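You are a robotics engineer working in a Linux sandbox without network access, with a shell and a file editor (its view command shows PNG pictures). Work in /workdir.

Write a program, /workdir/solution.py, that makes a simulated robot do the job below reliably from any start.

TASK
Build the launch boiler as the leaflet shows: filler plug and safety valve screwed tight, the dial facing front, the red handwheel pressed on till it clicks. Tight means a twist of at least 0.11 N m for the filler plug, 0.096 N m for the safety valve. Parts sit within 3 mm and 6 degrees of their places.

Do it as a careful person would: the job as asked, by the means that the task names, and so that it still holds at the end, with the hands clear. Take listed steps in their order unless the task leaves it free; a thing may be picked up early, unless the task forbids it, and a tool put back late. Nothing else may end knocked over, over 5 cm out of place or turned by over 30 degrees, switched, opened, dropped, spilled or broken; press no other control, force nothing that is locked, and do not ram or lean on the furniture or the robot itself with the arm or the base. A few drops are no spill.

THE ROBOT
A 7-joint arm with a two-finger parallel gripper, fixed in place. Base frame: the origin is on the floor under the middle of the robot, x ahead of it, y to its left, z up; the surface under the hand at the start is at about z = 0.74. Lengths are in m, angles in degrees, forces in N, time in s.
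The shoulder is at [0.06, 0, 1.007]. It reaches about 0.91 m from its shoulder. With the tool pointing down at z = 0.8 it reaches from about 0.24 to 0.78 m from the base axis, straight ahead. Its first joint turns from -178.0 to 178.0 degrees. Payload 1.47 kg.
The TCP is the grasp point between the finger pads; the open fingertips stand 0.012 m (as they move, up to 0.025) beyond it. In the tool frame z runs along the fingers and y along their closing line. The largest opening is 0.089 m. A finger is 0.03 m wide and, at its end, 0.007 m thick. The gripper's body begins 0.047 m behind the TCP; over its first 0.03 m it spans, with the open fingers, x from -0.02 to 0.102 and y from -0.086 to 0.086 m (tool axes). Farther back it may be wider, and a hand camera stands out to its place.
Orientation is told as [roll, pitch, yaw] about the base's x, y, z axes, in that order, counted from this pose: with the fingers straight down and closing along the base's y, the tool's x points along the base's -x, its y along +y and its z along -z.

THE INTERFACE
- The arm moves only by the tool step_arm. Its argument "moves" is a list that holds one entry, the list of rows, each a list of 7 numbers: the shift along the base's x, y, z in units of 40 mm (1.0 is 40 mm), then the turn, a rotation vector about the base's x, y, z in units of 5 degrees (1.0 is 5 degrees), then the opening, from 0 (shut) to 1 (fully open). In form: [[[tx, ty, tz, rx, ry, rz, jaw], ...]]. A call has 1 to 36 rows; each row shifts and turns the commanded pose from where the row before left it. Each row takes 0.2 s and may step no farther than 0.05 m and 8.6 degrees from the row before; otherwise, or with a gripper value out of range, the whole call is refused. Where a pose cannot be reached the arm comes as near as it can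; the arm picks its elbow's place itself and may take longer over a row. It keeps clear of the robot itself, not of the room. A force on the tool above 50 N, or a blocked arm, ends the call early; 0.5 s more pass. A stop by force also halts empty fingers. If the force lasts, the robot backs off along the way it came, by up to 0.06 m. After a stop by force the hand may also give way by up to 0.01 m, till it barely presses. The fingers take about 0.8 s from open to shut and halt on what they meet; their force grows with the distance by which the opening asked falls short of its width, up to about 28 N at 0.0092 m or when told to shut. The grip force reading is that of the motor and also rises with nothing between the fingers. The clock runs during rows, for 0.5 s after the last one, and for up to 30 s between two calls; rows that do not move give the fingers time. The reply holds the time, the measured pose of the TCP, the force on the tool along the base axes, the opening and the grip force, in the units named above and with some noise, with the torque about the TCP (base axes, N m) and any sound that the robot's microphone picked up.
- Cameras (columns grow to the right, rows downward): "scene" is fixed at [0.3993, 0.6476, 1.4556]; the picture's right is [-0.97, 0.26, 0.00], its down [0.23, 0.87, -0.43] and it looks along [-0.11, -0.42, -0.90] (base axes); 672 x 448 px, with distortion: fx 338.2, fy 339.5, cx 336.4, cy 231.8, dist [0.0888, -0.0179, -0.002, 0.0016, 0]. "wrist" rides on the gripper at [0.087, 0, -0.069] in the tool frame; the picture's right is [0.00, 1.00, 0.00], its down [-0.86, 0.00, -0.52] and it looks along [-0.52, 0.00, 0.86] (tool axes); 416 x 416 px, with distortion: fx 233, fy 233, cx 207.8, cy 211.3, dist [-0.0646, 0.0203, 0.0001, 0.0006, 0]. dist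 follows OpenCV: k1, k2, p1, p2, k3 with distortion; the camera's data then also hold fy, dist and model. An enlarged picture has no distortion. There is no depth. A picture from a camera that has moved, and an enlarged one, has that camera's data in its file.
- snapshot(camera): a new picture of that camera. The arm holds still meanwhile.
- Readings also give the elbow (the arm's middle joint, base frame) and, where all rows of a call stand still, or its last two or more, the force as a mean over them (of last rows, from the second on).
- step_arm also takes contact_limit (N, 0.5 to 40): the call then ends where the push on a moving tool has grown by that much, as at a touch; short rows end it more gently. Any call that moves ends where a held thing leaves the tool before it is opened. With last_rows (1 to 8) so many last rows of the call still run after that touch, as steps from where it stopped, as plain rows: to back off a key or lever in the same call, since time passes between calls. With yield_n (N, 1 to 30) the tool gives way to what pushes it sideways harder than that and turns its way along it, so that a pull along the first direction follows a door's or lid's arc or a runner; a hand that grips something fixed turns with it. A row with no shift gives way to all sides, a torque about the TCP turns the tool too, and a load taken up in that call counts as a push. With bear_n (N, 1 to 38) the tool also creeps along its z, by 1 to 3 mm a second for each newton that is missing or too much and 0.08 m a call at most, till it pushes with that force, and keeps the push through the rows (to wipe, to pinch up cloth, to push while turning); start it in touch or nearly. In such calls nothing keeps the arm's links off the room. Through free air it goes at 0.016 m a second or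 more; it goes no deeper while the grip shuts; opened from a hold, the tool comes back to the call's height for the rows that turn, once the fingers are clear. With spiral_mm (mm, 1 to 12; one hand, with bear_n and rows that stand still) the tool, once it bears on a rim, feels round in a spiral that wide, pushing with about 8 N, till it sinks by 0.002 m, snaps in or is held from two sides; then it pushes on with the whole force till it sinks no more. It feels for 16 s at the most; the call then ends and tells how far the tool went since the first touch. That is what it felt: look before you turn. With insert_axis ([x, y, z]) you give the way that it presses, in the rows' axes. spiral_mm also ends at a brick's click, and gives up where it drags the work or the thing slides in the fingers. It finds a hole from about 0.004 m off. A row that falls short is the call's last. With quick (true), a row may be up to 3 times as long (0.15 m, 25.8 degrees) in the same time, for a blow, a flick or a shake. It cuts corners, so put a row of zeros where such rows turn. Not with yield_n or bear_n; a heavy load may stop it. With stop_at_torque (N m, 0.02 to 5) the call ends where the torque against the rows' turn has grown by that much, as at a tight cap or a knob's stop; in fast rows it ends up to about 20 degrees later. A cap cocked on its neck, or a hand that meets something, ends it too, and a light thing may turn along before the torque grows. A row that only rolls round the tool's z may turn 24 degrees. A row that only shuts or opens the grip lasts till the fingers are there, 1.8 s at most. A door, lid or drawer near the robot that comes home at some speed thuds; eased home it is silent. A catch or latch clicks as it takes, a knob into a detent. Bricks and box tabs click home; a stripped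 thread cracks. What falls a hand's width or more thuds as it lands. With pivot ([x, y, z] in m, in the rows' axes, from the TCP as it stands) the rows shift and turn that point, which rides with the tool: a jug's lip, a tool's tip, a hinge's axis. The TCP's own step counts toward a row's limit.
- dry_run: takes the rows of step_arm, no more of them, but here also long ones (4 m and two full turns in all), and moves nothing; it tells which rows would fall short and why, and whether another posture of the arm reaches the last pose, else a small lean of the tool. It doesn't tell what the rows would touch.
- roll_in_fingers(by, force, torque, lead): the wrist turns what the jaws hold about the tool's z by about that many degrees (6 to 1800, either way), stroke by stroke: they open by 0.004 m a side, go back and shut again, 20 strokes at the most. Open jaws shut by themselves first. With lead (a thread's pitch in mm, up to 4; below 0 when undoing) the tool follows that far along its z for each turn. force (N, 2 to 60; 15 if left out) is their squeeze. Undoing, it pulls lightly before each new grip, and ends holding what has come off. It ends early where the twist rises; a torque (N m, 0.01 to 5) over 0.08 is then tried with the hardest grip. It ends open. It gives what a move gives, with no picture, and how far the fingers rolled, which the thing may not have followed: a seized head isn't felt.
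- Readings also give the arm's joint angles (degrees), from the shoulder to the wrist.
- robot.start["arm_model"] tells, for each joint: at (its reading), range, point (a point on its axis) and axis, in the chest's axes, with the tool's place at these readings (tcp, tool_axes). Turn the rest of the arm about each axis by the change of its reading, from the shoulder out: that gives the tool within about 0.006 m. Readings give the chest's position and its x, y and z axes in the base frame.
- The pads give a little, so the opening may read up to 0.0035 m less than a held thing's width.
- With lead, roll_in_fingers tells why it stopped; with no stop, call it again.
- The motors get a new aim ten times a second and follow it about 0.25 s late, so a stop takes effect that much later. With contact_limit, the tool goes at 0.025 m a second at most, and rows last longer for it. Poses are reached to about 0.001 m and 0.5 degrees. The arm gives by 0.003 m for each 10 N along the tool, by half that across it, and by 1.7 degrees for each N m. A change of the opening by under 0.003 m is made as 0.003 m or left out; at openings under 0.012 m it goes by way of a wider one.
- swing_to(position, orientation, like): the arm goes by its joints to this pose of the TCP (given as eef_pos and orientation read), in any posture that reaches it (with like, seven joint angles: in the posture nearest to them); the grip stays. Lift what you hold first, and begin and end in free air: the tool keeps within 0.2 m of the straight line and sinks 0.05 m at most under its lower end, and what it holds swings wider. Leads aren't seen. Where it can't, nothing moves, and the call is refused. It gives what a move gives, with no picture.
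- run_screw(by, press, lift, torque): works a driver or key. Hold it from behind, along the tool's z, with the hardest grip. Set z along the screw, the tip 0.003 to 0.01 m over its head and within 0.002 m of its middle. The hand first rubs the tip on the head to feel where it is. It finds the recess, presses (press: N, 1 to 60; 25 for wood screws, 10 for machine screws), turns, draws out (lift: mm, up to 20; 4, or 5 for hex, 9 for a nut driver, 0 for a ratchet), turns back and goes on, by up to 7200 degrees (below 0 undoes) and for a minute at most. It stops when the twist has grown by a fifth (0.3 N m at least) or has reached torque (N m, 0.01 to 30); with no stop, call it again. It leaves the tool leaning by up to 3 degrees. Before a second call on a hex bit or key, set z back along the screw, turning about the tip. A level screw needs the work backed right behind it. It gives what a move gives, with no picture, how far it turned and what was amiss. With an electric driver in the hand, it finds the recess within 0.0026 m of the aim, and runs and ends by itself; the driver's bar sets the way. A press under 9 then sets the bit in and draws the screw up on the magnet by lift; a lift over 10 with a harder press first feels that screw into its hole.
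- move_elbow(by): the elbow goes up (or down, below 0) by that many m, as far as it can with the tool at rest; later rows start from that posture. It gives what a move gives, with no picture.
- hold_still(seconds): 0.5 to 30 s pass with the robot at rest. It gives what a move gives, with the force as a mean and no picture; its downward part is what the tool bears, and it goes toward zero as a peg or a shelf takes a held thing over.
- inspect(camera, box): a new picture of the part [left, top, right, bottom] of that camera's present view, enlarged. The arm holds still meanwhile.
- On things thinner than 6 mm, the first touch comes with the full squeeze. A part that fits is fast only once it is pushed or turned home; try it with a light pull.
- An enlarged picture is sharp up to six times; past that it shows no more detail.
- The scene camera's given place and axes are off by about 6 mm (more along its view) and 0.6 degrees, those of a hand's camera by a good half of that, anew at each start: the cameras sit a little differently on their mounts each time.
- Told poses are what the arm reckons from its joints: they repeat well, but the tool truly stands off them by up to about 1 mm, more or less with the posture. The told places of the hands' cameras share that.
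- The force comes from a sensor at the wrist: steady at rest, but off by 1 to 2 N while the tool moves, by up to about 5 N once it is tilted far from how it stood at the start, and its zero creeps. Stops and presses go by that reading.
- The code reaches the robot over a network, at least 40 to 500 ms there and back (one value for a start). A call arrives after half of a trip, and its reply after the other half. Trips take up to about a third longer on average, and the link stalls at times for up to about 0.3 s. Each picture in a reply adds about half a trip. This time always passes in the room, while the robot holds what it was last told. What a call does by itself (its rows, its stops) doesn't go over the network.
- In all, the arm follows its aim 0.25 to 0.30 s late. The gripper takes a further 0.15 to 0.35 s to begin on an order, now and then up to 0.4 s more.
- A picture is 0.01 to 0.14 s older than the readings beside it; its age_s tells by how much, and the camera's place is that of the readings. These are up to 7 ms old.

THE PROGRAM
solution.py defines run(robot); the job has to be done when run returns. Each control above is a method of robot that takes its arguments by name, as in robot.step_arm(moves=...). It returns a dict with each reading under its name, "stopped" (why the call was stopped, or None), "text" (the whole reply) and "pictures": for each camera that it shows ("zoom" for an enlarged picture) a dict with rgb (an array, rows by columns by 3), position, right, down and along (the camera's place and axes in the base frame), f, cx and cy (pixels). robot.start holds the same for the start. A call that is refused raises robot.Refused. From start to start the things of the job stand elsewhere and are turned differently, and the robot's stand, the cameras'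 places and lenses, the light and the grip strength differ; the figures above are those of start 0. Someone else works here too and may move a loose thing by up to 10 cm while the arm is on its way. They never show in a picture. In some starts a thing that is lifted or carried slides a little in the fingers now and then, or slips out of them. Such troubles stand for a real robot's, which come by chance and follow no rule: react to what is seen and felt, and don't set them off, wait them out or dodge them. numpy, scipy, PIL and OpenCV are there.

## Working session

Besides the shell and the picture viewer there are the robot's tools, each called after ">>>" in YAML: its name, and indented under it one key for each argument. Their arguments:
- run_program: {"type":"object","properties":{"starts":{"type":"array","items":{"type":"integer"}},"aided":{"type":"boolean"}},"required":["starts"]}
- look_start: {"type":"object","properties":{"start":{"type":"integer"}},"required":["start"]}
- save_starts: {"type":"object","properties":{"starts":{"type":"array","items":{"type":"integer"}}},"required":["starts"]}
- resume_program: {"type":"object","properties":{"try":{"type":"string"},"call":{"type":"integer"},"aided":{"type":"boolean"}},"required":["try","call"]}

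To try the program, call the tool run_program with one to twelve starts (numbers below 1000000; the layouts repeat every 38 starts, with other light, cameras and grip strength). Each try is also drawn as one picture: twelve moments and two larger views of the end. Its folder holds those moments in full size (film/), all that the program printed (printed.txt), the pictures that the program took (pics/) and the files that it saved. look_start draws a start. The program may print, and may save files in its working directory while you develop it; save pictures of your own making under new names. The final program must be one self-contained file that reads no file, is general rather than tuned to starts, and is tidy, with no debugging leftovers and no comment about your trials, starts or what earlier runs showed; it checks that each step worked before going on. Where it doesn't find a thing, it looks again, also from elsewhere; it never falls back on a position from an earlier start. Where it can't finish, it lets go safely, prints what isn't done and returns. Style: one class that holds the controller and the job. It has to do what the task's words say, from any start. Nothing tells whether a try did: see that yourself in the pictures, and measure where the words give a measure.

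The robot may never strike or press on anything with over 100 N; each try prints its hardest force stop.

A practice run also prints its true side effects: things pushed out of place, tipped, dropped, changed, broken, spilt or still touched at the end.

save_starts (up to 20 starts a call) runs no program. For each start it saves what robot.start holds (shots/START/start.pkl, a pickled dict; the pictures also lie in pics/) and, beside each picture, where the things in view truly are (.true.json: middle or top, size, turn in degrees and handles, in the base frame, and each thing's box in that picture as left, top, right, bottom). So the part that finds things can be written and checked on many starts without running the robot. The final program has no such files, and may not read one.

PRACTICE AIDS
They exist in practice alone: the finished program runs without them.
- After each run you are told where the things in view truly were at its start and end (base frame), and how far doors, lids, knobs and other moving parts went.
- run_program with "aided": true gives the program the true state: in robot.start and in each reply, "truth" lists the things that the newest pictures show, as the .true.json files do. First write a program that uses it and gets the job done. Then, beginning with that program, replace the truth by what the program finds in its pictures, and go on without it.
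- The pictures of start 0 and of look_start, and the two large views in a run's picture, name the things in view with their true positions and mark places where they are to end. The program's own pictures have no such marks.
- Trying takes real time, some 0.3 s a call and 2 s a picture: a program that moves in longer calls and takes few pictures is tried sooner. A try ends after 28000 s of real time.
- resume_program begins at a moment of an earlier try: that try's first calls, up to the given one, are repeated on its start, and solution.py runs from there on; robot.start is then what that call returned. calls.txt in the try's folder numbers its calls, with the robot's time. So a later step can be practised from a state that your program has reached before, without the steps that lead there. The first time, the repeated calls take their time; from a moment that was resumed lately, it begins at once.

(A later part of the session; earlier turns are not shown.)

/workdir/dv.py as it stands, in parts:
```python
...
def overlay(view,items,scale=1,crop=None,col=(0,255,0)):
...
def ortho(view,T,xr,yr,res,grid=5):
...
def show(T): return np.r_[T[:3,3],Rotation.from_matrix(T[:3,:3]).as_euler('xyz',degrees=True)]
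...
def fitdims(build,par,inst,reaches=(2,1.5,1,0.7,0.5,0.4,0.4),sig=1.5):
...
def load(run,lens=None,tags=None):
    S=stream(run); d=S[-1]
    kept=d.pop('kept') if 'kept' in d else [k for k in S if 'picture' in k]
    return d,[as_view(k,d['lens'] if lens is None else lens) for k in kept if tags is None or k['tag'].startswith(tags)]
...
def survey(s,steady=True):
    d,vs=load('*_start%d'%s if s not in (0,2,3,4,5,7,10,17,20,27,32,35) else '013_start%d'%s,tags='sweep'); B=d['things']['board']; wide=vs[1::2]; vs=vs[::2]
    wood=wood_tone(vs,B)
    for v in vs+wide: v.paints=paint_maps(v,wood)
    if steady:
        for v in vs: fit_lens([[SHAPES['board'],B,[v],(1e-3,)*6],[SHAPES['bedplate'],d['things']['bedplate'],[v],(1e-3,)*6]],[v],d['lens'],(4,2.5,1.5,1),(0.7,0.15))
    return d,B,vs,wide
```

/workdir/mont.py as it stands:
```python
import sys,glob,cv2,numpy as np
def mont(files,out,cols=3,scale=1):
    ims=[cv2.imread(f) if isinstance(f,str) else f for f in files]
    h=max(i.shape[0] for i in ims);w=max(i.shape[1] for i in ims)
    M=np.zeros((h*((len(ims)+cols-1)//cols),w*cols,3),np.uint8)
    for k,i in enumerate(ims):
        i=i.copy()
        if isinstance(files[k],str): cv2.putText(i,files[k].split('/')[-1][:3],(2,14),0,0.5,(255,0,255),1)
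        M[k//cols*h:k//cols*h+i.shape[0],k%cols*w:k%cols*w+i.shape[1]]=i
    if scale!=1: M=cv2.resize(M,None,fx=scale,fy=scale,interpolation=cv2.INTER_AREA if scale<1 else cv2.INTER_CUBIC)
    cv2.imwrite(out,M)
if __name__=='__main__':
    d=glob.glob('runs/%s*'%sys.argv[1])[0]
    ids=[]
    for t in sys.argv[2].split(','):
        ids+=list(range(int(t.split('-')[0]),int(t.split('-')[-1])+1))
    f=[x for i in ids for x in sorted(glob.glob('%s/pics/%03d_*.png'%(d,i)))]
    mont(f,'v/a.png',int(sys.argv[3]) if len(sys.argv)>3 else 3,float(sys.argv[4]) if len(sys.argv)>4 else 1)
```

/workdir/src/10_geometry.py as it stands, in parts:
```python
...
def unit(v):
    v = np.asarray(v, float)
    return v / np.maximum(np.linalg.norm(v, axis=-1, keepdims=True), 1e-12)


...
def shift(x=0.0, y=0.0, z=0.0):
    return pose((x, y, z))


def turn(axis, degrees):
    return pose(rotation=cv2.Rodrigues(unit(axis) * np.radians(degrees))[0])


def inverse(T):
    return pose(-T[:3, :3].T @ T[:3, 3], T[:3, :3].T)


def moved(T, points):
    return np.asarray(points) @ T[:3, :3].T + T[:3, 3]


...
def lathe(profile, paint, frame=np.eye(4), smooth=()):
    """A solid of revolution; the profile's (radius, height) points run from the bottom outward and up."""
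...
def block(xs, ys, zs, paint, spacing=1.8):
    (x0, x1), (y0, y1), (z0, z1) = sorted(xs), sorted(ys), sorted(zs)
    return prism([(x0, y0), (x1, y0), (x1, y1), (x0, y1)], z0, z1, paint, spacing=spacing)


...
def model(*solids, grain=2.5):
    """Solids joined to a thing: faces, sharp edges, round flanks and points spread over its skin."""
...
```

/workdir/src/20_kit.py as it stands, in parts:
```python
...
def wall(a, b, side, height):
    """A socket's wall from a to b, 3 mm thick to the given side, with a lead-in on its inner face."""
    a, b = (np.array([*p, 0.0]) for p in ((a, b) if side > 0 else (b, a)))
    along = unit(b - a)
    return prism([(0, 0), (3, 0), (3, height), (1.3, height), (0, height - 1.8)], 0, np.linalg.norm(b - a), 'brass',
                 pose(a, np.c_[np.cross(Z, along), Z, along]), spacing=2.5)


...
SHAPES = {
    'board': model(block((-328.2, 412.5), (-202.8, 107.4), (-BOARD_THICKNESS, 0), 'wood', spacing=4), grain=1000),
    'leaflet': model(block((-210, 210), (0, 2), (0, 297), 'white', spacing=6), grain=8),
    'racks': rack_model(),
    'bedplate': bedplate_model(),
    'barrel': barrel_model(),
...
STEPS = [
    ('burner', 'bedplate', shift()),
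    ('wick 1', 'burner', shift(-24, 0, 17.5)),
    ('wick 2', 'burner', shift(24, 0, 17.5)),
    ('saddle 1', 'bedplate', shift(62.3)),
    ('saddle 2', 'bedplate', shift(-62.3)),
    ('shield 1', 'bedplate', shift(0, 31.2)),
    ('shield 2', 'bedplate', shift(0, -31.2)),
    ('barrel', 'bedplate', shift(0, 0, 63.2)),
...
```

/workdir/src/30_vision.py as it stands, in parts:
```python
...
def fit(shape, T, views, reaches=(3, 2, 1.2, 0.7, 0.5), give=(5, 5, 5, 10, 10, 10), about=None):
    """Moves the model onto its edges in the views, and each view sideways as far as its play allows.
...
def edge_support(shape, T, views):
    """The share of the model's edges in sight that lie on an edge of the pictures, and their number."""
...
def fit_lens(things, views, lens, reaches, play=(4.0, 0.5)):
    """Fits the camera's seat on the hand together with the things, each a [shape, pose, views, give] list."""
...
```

>>> resume_program:
  try: "015_start23"
  call: 729

```text
start 23: the program ran to its end; ended at 2196 s after 101 calls; force stops 0; side effects: none; picture: runs/017_start23/film.png
truly, at the start (base frame, m): spirit burner middle [0.124, 0.389, 0.764], turned 127.0 degrees; ceramic wick middle [0.153, 0.607, 0.76], turned -15.0 degrees; black boiler saddle middle [0.289, 0.536, 0.781], turned -45.0 degrees; pierced side shield middle [0.127, 0.495, 0.777], turned -45.0 degrees; ceramic wick middle [0.264, 0.651, 0.76], turned -155.0 degrees; black boiler saddle middle [0.247, 0.577, 0.781], turned -45.0 degrees; pierced side shield middle [0.164, 0.532, 0.777], turned -45.0 degrees; copper boiler barrel middle [0.3, 0.261, 0.793], turned -45.0 degrees; brass steam dome middle [0.508, -0.023, 0.773], turned 156.0 degrees; pressure dial middle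 [0.568, 0.168, 0.778], turned -45.0 degrees; black funnel middle [0.503, 0.409, 0.792], turned -126.0 degrees; copper funnel top middle [0.443, 0.196, 0.762], turned -107.0 degrees; oil separator middle [0.203, 0.627, 0.783], turned -45.0 degrees; black separator top middle [0.607, 0.293, 0.765], turned 125.0 degrees; copper exhaust bend middle [0.465, 0.069, 0.777], turned -45.0 degrees; filler plug middle [0.523, 0.212, 0.765], turned -45.0 degrees
truly, at the end (base frame, m): spirit burner middle [0.372, 0.396, 0.776], turned -45.0 degrees; black boiler saddle middle [0.416, 0.352, 0.793], turned -45.0 degrees; pierced side shield middle [0.35, 0.374, 0.789], turned -45.0 degrees; black boiler saddle middle [0.328, 0.44, 0.793], turned -45.0 degrees; pierced side shield middle [0.394, 0.418, 0.789], turned -45.0 degrees; copper boiler barrel middle [0.382, 0.386, 0.835], turned -45.0 degrees; brass steam dome middle [0.405, 0.363, 0.879], turned -31.0 degrees; pressure dial middle [0.314, 0.453, 0.881], turned -45.0 degrees; black funnel middle [0.436, 0.333, 0.898], turned 5.0 degrees; copper funnel top middle [0.436, 0.333, 0.94], turned 28.0 degrees; oil separator middle [0.174, 0.688, 0.765], turned 64.0 degrees; black separator top middle [0.484, 0.286, 0.777], turned 135.0 degrees; copper exhaust bend middle [0.442, 0.294, 0.774], turned -62.0 degrees; filler plug middle [0.342, 0.425, 0.868], turned 154.0 degrees; safety valve middle [0.375, 0.393, 0.873], turned 138.0 degrees; red handwheel middle [0.748, 0.173, 0.75], turned 98.0 degrees
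```

View /workdir/runs/017_start23/film.png

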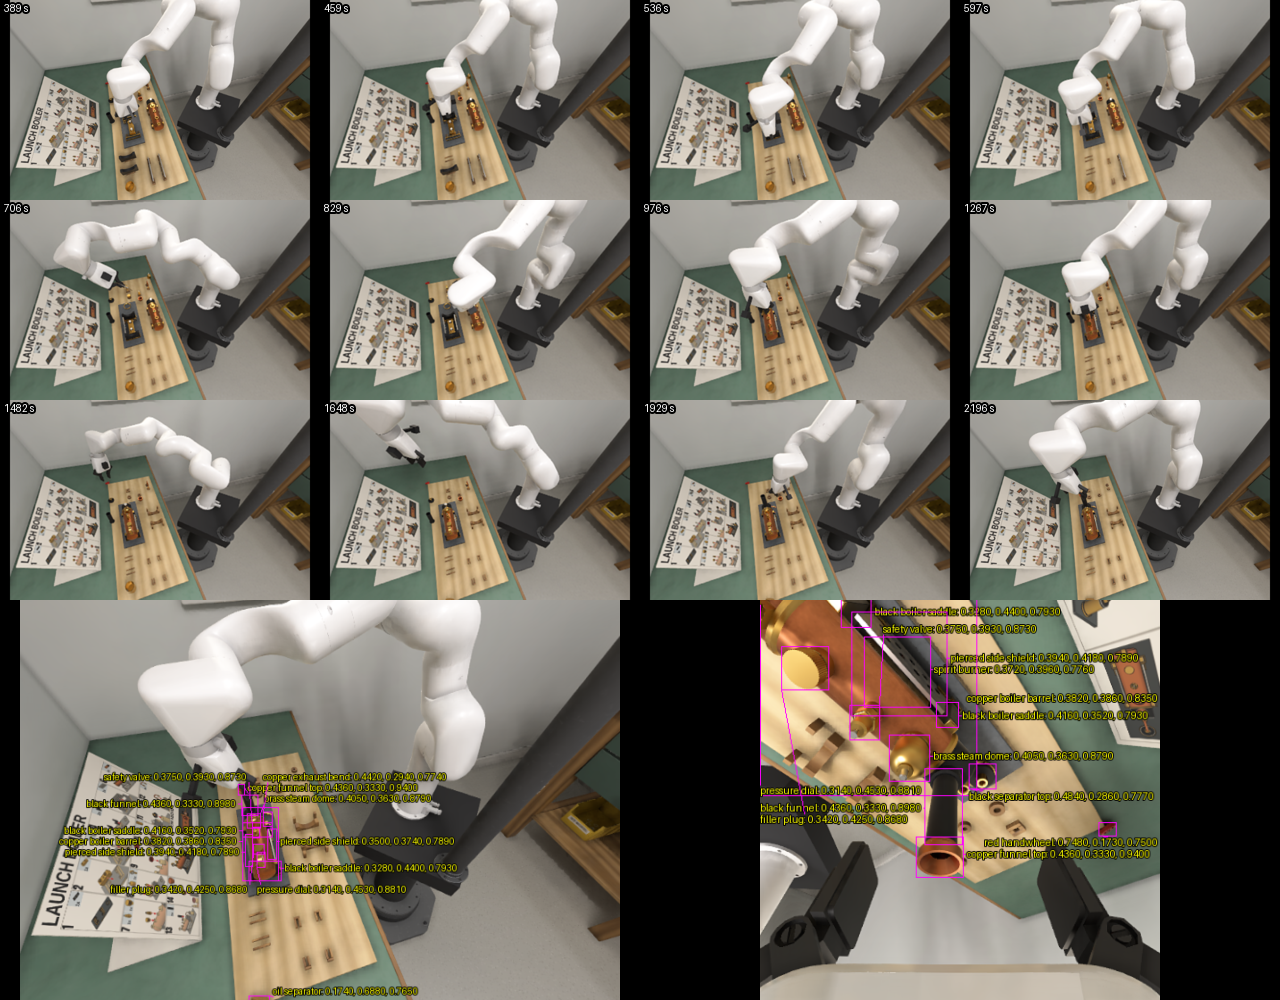

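```bash
cd /workdir; ls runs/017_start23 runs/017_start23/film; head -5 runs/017_start23/calls.txt; sed -n '525,560p' runs/017_start23/calls.txt | tr '\n' ';'; echo;  sed -n '525,560p' runs/015_start23/calls.txt | tr '\n' ';'
```

```text
runs/017_start23:
calls.txt
film
film.png
log.pkl
pics
printed.txt
solution.py

runs/017_start23/film:
00_389s.png
01_459s.png
02_536s.png
03_597s.png
04_706s.png
05_829s.png
06_976s.png
07_1267s.png
08_1482s.png
09_1648s.png
10_1929s.png
11_2196s.png
1 0.2 s inspect
2 9.1 s step_arm
3 9.6 s inspect
4 10.4 s inspect
5 13.2 s step_arm
525 1438.2 s inspect;526 1446.8 s step_arm;527 1451.4 s step_arm;528 1451.8 s inspect;529 1452.5 s inspect;530 1461.0 s step_arm;531 1468.0 s step_arm;532 1468.4 s inspect;533 1473.7 s step_arm;534 1482.0 s step_arm;535 1483.4 s step_arm;536 1483.8 s inspect;537 1485.4 s step_arm;538 1487.4 s step_arm;539 1489.8 s step_arm;540 1492.2 s step_arm;541 1494.2 s step_arm;542 1495.8 s step_arm;543 1504.1 s step_arm;544 1505.5 s step_arm;545 1506.0 s inspect;546 1507.1 s inspect;547 1509.5 s step_arm;548 1511.0 s step_arm;549 1512.6 s step_arm;550 1514.2 s step_arm;551 1515.8 s step_arm;552 1520.4 s step_arm;553 1538.4 s step_arm;554 1541.0 s step_arm;555 1542.8 s step_arm;556 1544.7 s step_arm;557 1545.1 s inspect;558 1553.2 s step_arm;559 1553.7 s inspect;560 1554.3 s inspect;
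525 1446.0 s inspect;526 1454.6 s step_arm;527 1459.2 s step_arm;528 1459.6 s inspect;529 1460.4 s inspect;530 1468.8 s step_arm;531 1475.8 s step_arm;532 1476.2 s inspect;533 1481.5 s step_arm;534 1489.8 s step_arm;535 1491.2 s step_arm;536 1491.7 s inspect;537 1493.2 s step_arm;538 1495.2 s step_arm;539 1497.6 s step_arm;540 1500.0 s step_arm;541 1502.0 s step_arm;542 1503.7 s step_arm;543 1512.0 s step_arm;544 1513.4 s step_arm;545 1513.8 s inspect;546 1514.9 s inspect;547 1517.4 s step_arm;548 1518.9 s step_arm;549 1520.4 s step_arm;550 1522.0 s step_arm;551 1523.6 s step_arm;552 1525.5 s step_arm;553 1530.0 s step_arm;554 1532.1 s step_arm;555 1533.9 s step_arm;556 1535.8 s step_arm;557 1536.2 s inspect;558 1544.3 s step_arm;559 1544.8 s inspect;560 1545.4 s inspect;
```

```bash
cd /workdir && cat > t14.py <<'E'
from dv import *
d,vs=load('017_start23',tags='final'); th=d['things']; print(len(vs))
names=['bedplate','barrel','saddle 1','saddle 2','shield 1','shield 2','plug','valve','dome','dial','funnel','funnel top']
kind=lambda n:n.rstrip(' 12')
def own(n):
    out=[]
    for v in vs:
        w=SimpleNamespace(**vars(v)); w.blockers=v.blockers[:1]+[(SHAPES[kind(m)],th[m]) for m in names if m not in (n,'bedplate')]; out.append(w)
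    return out
th['valve']=max((fit(SHAPES['valve'],th['valve']@shift(z=1)@turn(Z,a),own('valve'),(2,1.2,.7),(2,2,2,1,1,20)) for a in (0,15,30,45)),key=lambda T:edge_support(SHAPES['valve'],T,own('valve'))[0])
for it in range(4):
    for n in names:
        th[n]=fit(SHAPES[kind(n)],th[n],own(n),(3,2,1.2,.7) if it==0 else (1,.7,.5),(3,3,3,2,2,3))
    O={n:own(n) for n in names}
    for k,v in enumerate(vs):
        things=[[SHAPES[kind(n)],th[n],[O[n][k]],(1e-3,)*6] for n in names]
        L=fit_lens(things,[t[2][0] for t in things],inverse(v.told)@v.T,(1.5,1,.7),(.7,.1)); v.T=v.told@L
for n,h,seat in STEPS:
    if n in names: print(n,show(inverse(th[h])@th[n]),seat[:3,3],'s%.2f'%edge_support(SHAPES[kind(n)],th[n],own(n))[0], 'abs', moved(th[n],SHAPES[kind(n)].middle))
print(show(th['bedplate']))
ims=[overlay(own('barrel')[k],[(SHAPES[kind(n)],th[n]) for n in ('plug','valve','dome','dial','funnel top')],crop=(moved(th['barrel'],(x,0,45)),75,760)) for k,x in ((0,-30),(9,80))]
cv2.imwrite('v/a.png',np.hstack(ims))
E
time python t14.py
```

```text
18
saddle 1 [62.21  0.06  0.47 -0.01 -0.16 -0.15] [62.3  0.   0. ] s0.73 abs [416.15 352.49 793.95]
saddle 2 [-61.54  -0.06   0.71  -0.    -0.31  -0.43] [-62.3   0.    0. ] s0.77 abs [328.79 440.25 794.23]
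shield 1 [ 0.47 31.34  0.48  0.13  0.07 -0.13] [ 0.  31.2  0. ] s0.93 abs [394.84 418.2  789.86]
shield 2 [  0.47 -31.33   0.13  -0.12   0.03   0.05] [  0.  -31.2   0. ] s0.92 abs [350.45 374.12 789.75]
barrel [ 0.87  0.02 63.73  0.38 -0.01  0.39] [ 0.   0.  63.2] s0.73 abs [382.78 386.29 835.68]
plug [-42.52   0.01  29.41  -0.39   0.18  -0.33] [-43.2   0.   29. ] s0.92 abs [342.88 425.91 868.65]
valve [ 3.59  0.18 29.26 -0.07 -0.03  3.05] [ 3.1  0.  28.6] s0.76 abs [375.62 393.51 877.99]
dome [46.52 -0.26 30.3  -0.39 -0.15 -0.16] [46.3  0.  30. ] s0.82 abs [405.83 363.06 879.52]
dial [-82.49  -0.34  27.39  -0.48   0.07  -0.7 ] [-83.1   0.   26.5] s0.84 abs [314.35 453.9  881.64]
funnel [89.58  0.08 29.83 -0.22 -0.11 -1.3 ] [89.6  0.  30. ] s0.86 abs [436.58 332.94 898.05]
funnel top [ -0.14   0.37  72.81   0.03  -0.03 105.44] [ 0.   0.  72.7] s0.93 abs [436.73 333.37 941.36]
[372.22 396.45 764.5   -0.22   0.02 -45.19]
real	0m20.435s
user	0m31.994s
sys	0m0.221s
```

View /workdir/v/a.png

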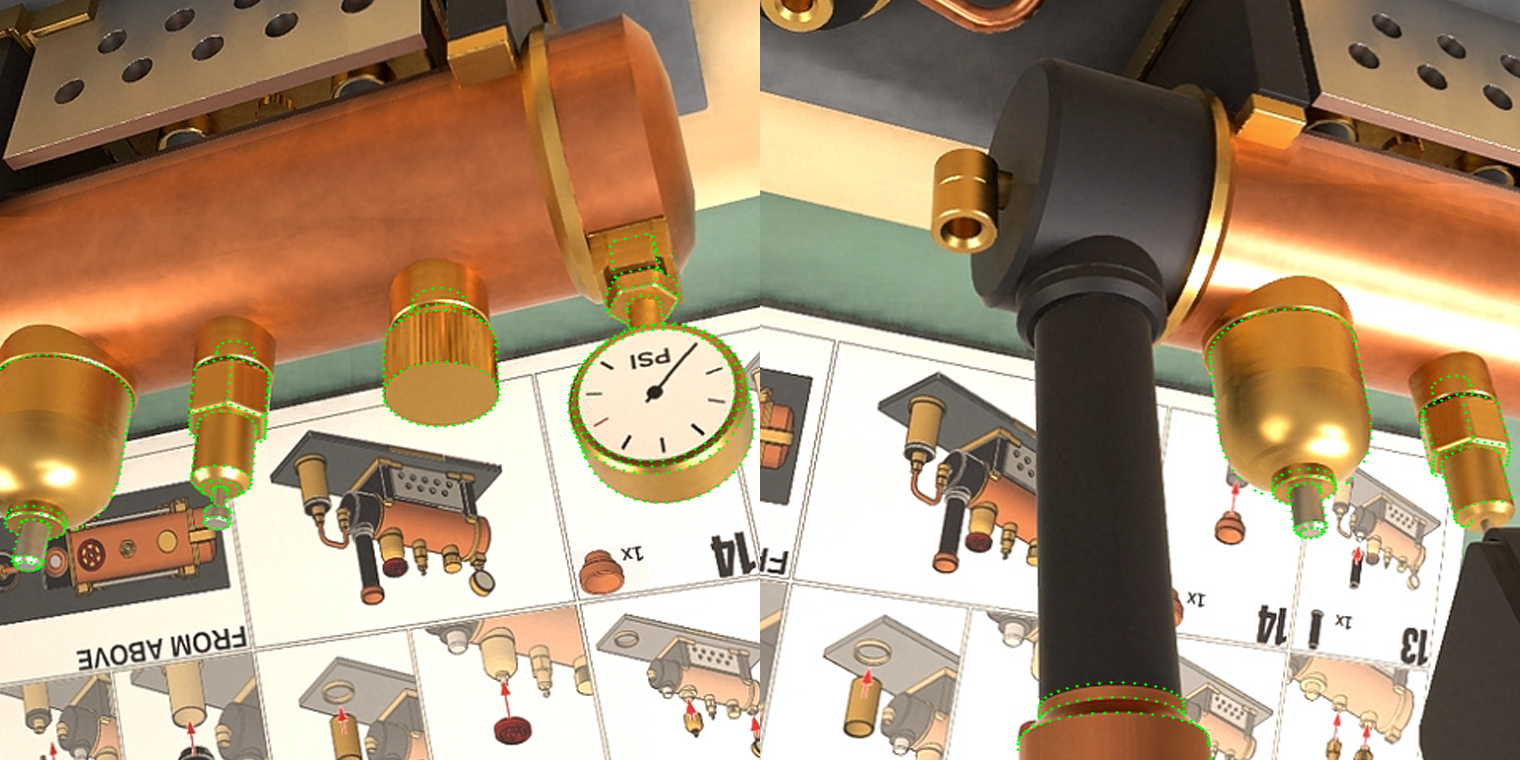

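```bash
cd /workdir && cat >> t14.py <<'E'
def bar(p):
    lengthwise = turn(Y, 90)
    solids = [lathe([(0, p.e0-1), (23, p.e0), (27, p.e0+3), (27, p.sm)], 'copper', lengthwise, smooth=(1, 3)),
              lathe([(27, p.sm), (27, p.e1-3.4), (22.5, p.e1), (0, p.e1)], 'black', lengthwise, smooth=(0,)),
              block((p.dial-7.3, p.dial+7.3), (-7.3, 7.3), (22, p.zd), 'brass'),
              lathe([(10, 24), (10, p.zp), (6, p.zp), (6, 27)], 'brass', shift(p.plug), smooth=(0,)),
              lathe([(8.4, 24), (8.4, p.zv), (4.4, p.zv), (4.4, 27)], 'brass', shift(p.valve), smooth=(0,)),
              lathe([(16, 20), (16, 30), (9, 30), (9, 40.6), (7.5, 42.3), (0, 42.3)], 'brass', shift(p.dome), smooth=(0,)),
              lathe([(15, 20), (15, 30), (0, 30)], 'black', shift(p.fun), smooth=(0,)),
              lathe([(9, 30), (9, 42.7), (7.5, 44.4), (0, 44.4)], 'steel', shift(p.fun)),
              lathe([(0, p.u0), (6.8, p.u0), (6.8, p.u1), (4.7, p.u1), (3.5, p.u1-1.5), (3.5, 9)], 'brass', shift(p.un))]
    for s,b,l in ((1,p.b1,p.l1), (-1,p.b0,p.l0)):
        solids.append(lathe([(27, -2.5), (p.rb, -1.4), (p.rb, 1.4), (27, 2.5)], 'brass', shift(b) @ lengthwise))
        solids += [block((l-6, l+6), (u * 25, u * 35), (p.z0, p.z1), 'brass') for u in (1, -1)]
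    return model(*solids, grain=4)
fitdims(bar,dict(e0=-95,sm=73,e1=109.4,dial=-83.1,zd=36.1,plug=-43.2,zp=36,valve=3.1,zv=36,dome=46.3,fun=89.6,u0=.3,u1=17.3,un=116.7,b1=72.5,b0=-72.5,l1=62,l0=-62,rb=29.5,z0=-5.2,z1=-.2),[[th['barrel'],own('barrel'),(1e-3,)*6]],reaches=(1.2,1,.7,.5,.5))
def bed(p):
    solids = [block((p.x0, p.x1), (p.y0, p.y1), (-12, p.zt), 'grey', spacing=4), lathe([(21.9, 0), (21.9, p.hs), (19.7, p.hs), (18.4, p.hs-2), (18.4, 0)], 'brass', shift(p.sep))]
    for s,c in ((1,p.c1), (-1,p.c0)):
        for u in (1, -1):
            solids += [wall((c + u * 6.4, -39.5), (c + u * 6.4, 39.5), -u, p.h), wall((c - 6.4, u * p.w), (c + 6.4, u * p.w), u, p.h)]
            solids += [wall((s * 34.6, u * p.sh + w * 2.3), (s * p.sx, u * p.sh + w * 2.3), w * s, p.h2) for w in (1, -1)]
    return model(*solids, grain=4)
fitdims(bed,dict(x0=-102.3,x1=186.6,y0=-55,y1=55,zt=0,hs=6.6,sep=156.6,c1=62.3,c0=-62.3,h=10,w=36.5,sh=31.2,sx=50.7,h2=8.8),[[th['bedplate'],own('bedplate'),(1e-3,)*6]],reaches=(1.2,1,.7,.5,.5))
E
time python t14.py | tail -2
```

```text
e0=-94.9 sm=73.0? e1=109.3 dial=-82.4 zd=36.0 plug=-42.9 zp=36.2 valve=3.4 zv=36.0 dome=46.5 fun=89.6 u0=0.5 u1=17.3 un=116.8 b1=72.5 b0=-72.9 l1=61.8 l0=-62.5 rb=29.6 z0=-5.5 z1=-1.0 | sup [0.78]
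x0=-102.3 x1=186.8 y0=-54.8 y1=54.9 zt=-0.2 hs=6.8 sep=156.5 c1=62.2 c0=-62.1 h=9.8 w=36.5 sh=31.0 sx=50.6 h2=8.4 | sup [0.73]
real	0m25.577s
user	0m41.348s
sys	0m0.176s
```

```bash
cd /workdir && cat > t15.py <<'E'
from dv import *
d,vs=load('017_start23',tags='final'); th=d['things']
ims=[]
for n,s in (('shield 2',-1),('shield 1',1)):
    T=th[n]@shift(0,2*s,0)@turn(X,90)
    k=max(range(9),key=lambda k: s*unit(moved(inverse(th[n]),vs[k].T[:3,3]))[1])
    ims.append(ortho(vs[k],T,(-56,56),(-4,56),6))
d,vs=load('015_start23',tags='shield 1')
for v in vs[2:3]:
    T=v.k['things']['shield 1']; s=np.sign(moved(inverse(T),v.T[:3,3])[1]); ims.append(ortho(v,T@shift(0,2*s,0)@turn(X,90),(-56,56),(-4,56),6))
ims.append(ims[-1]*0)
cv2.imwrite('v/a.png',np.vstack([np.hstack(ims[:2]),np.hstack(ims[2:4])]))
E
python t15.py
```

```text
(no output)
```

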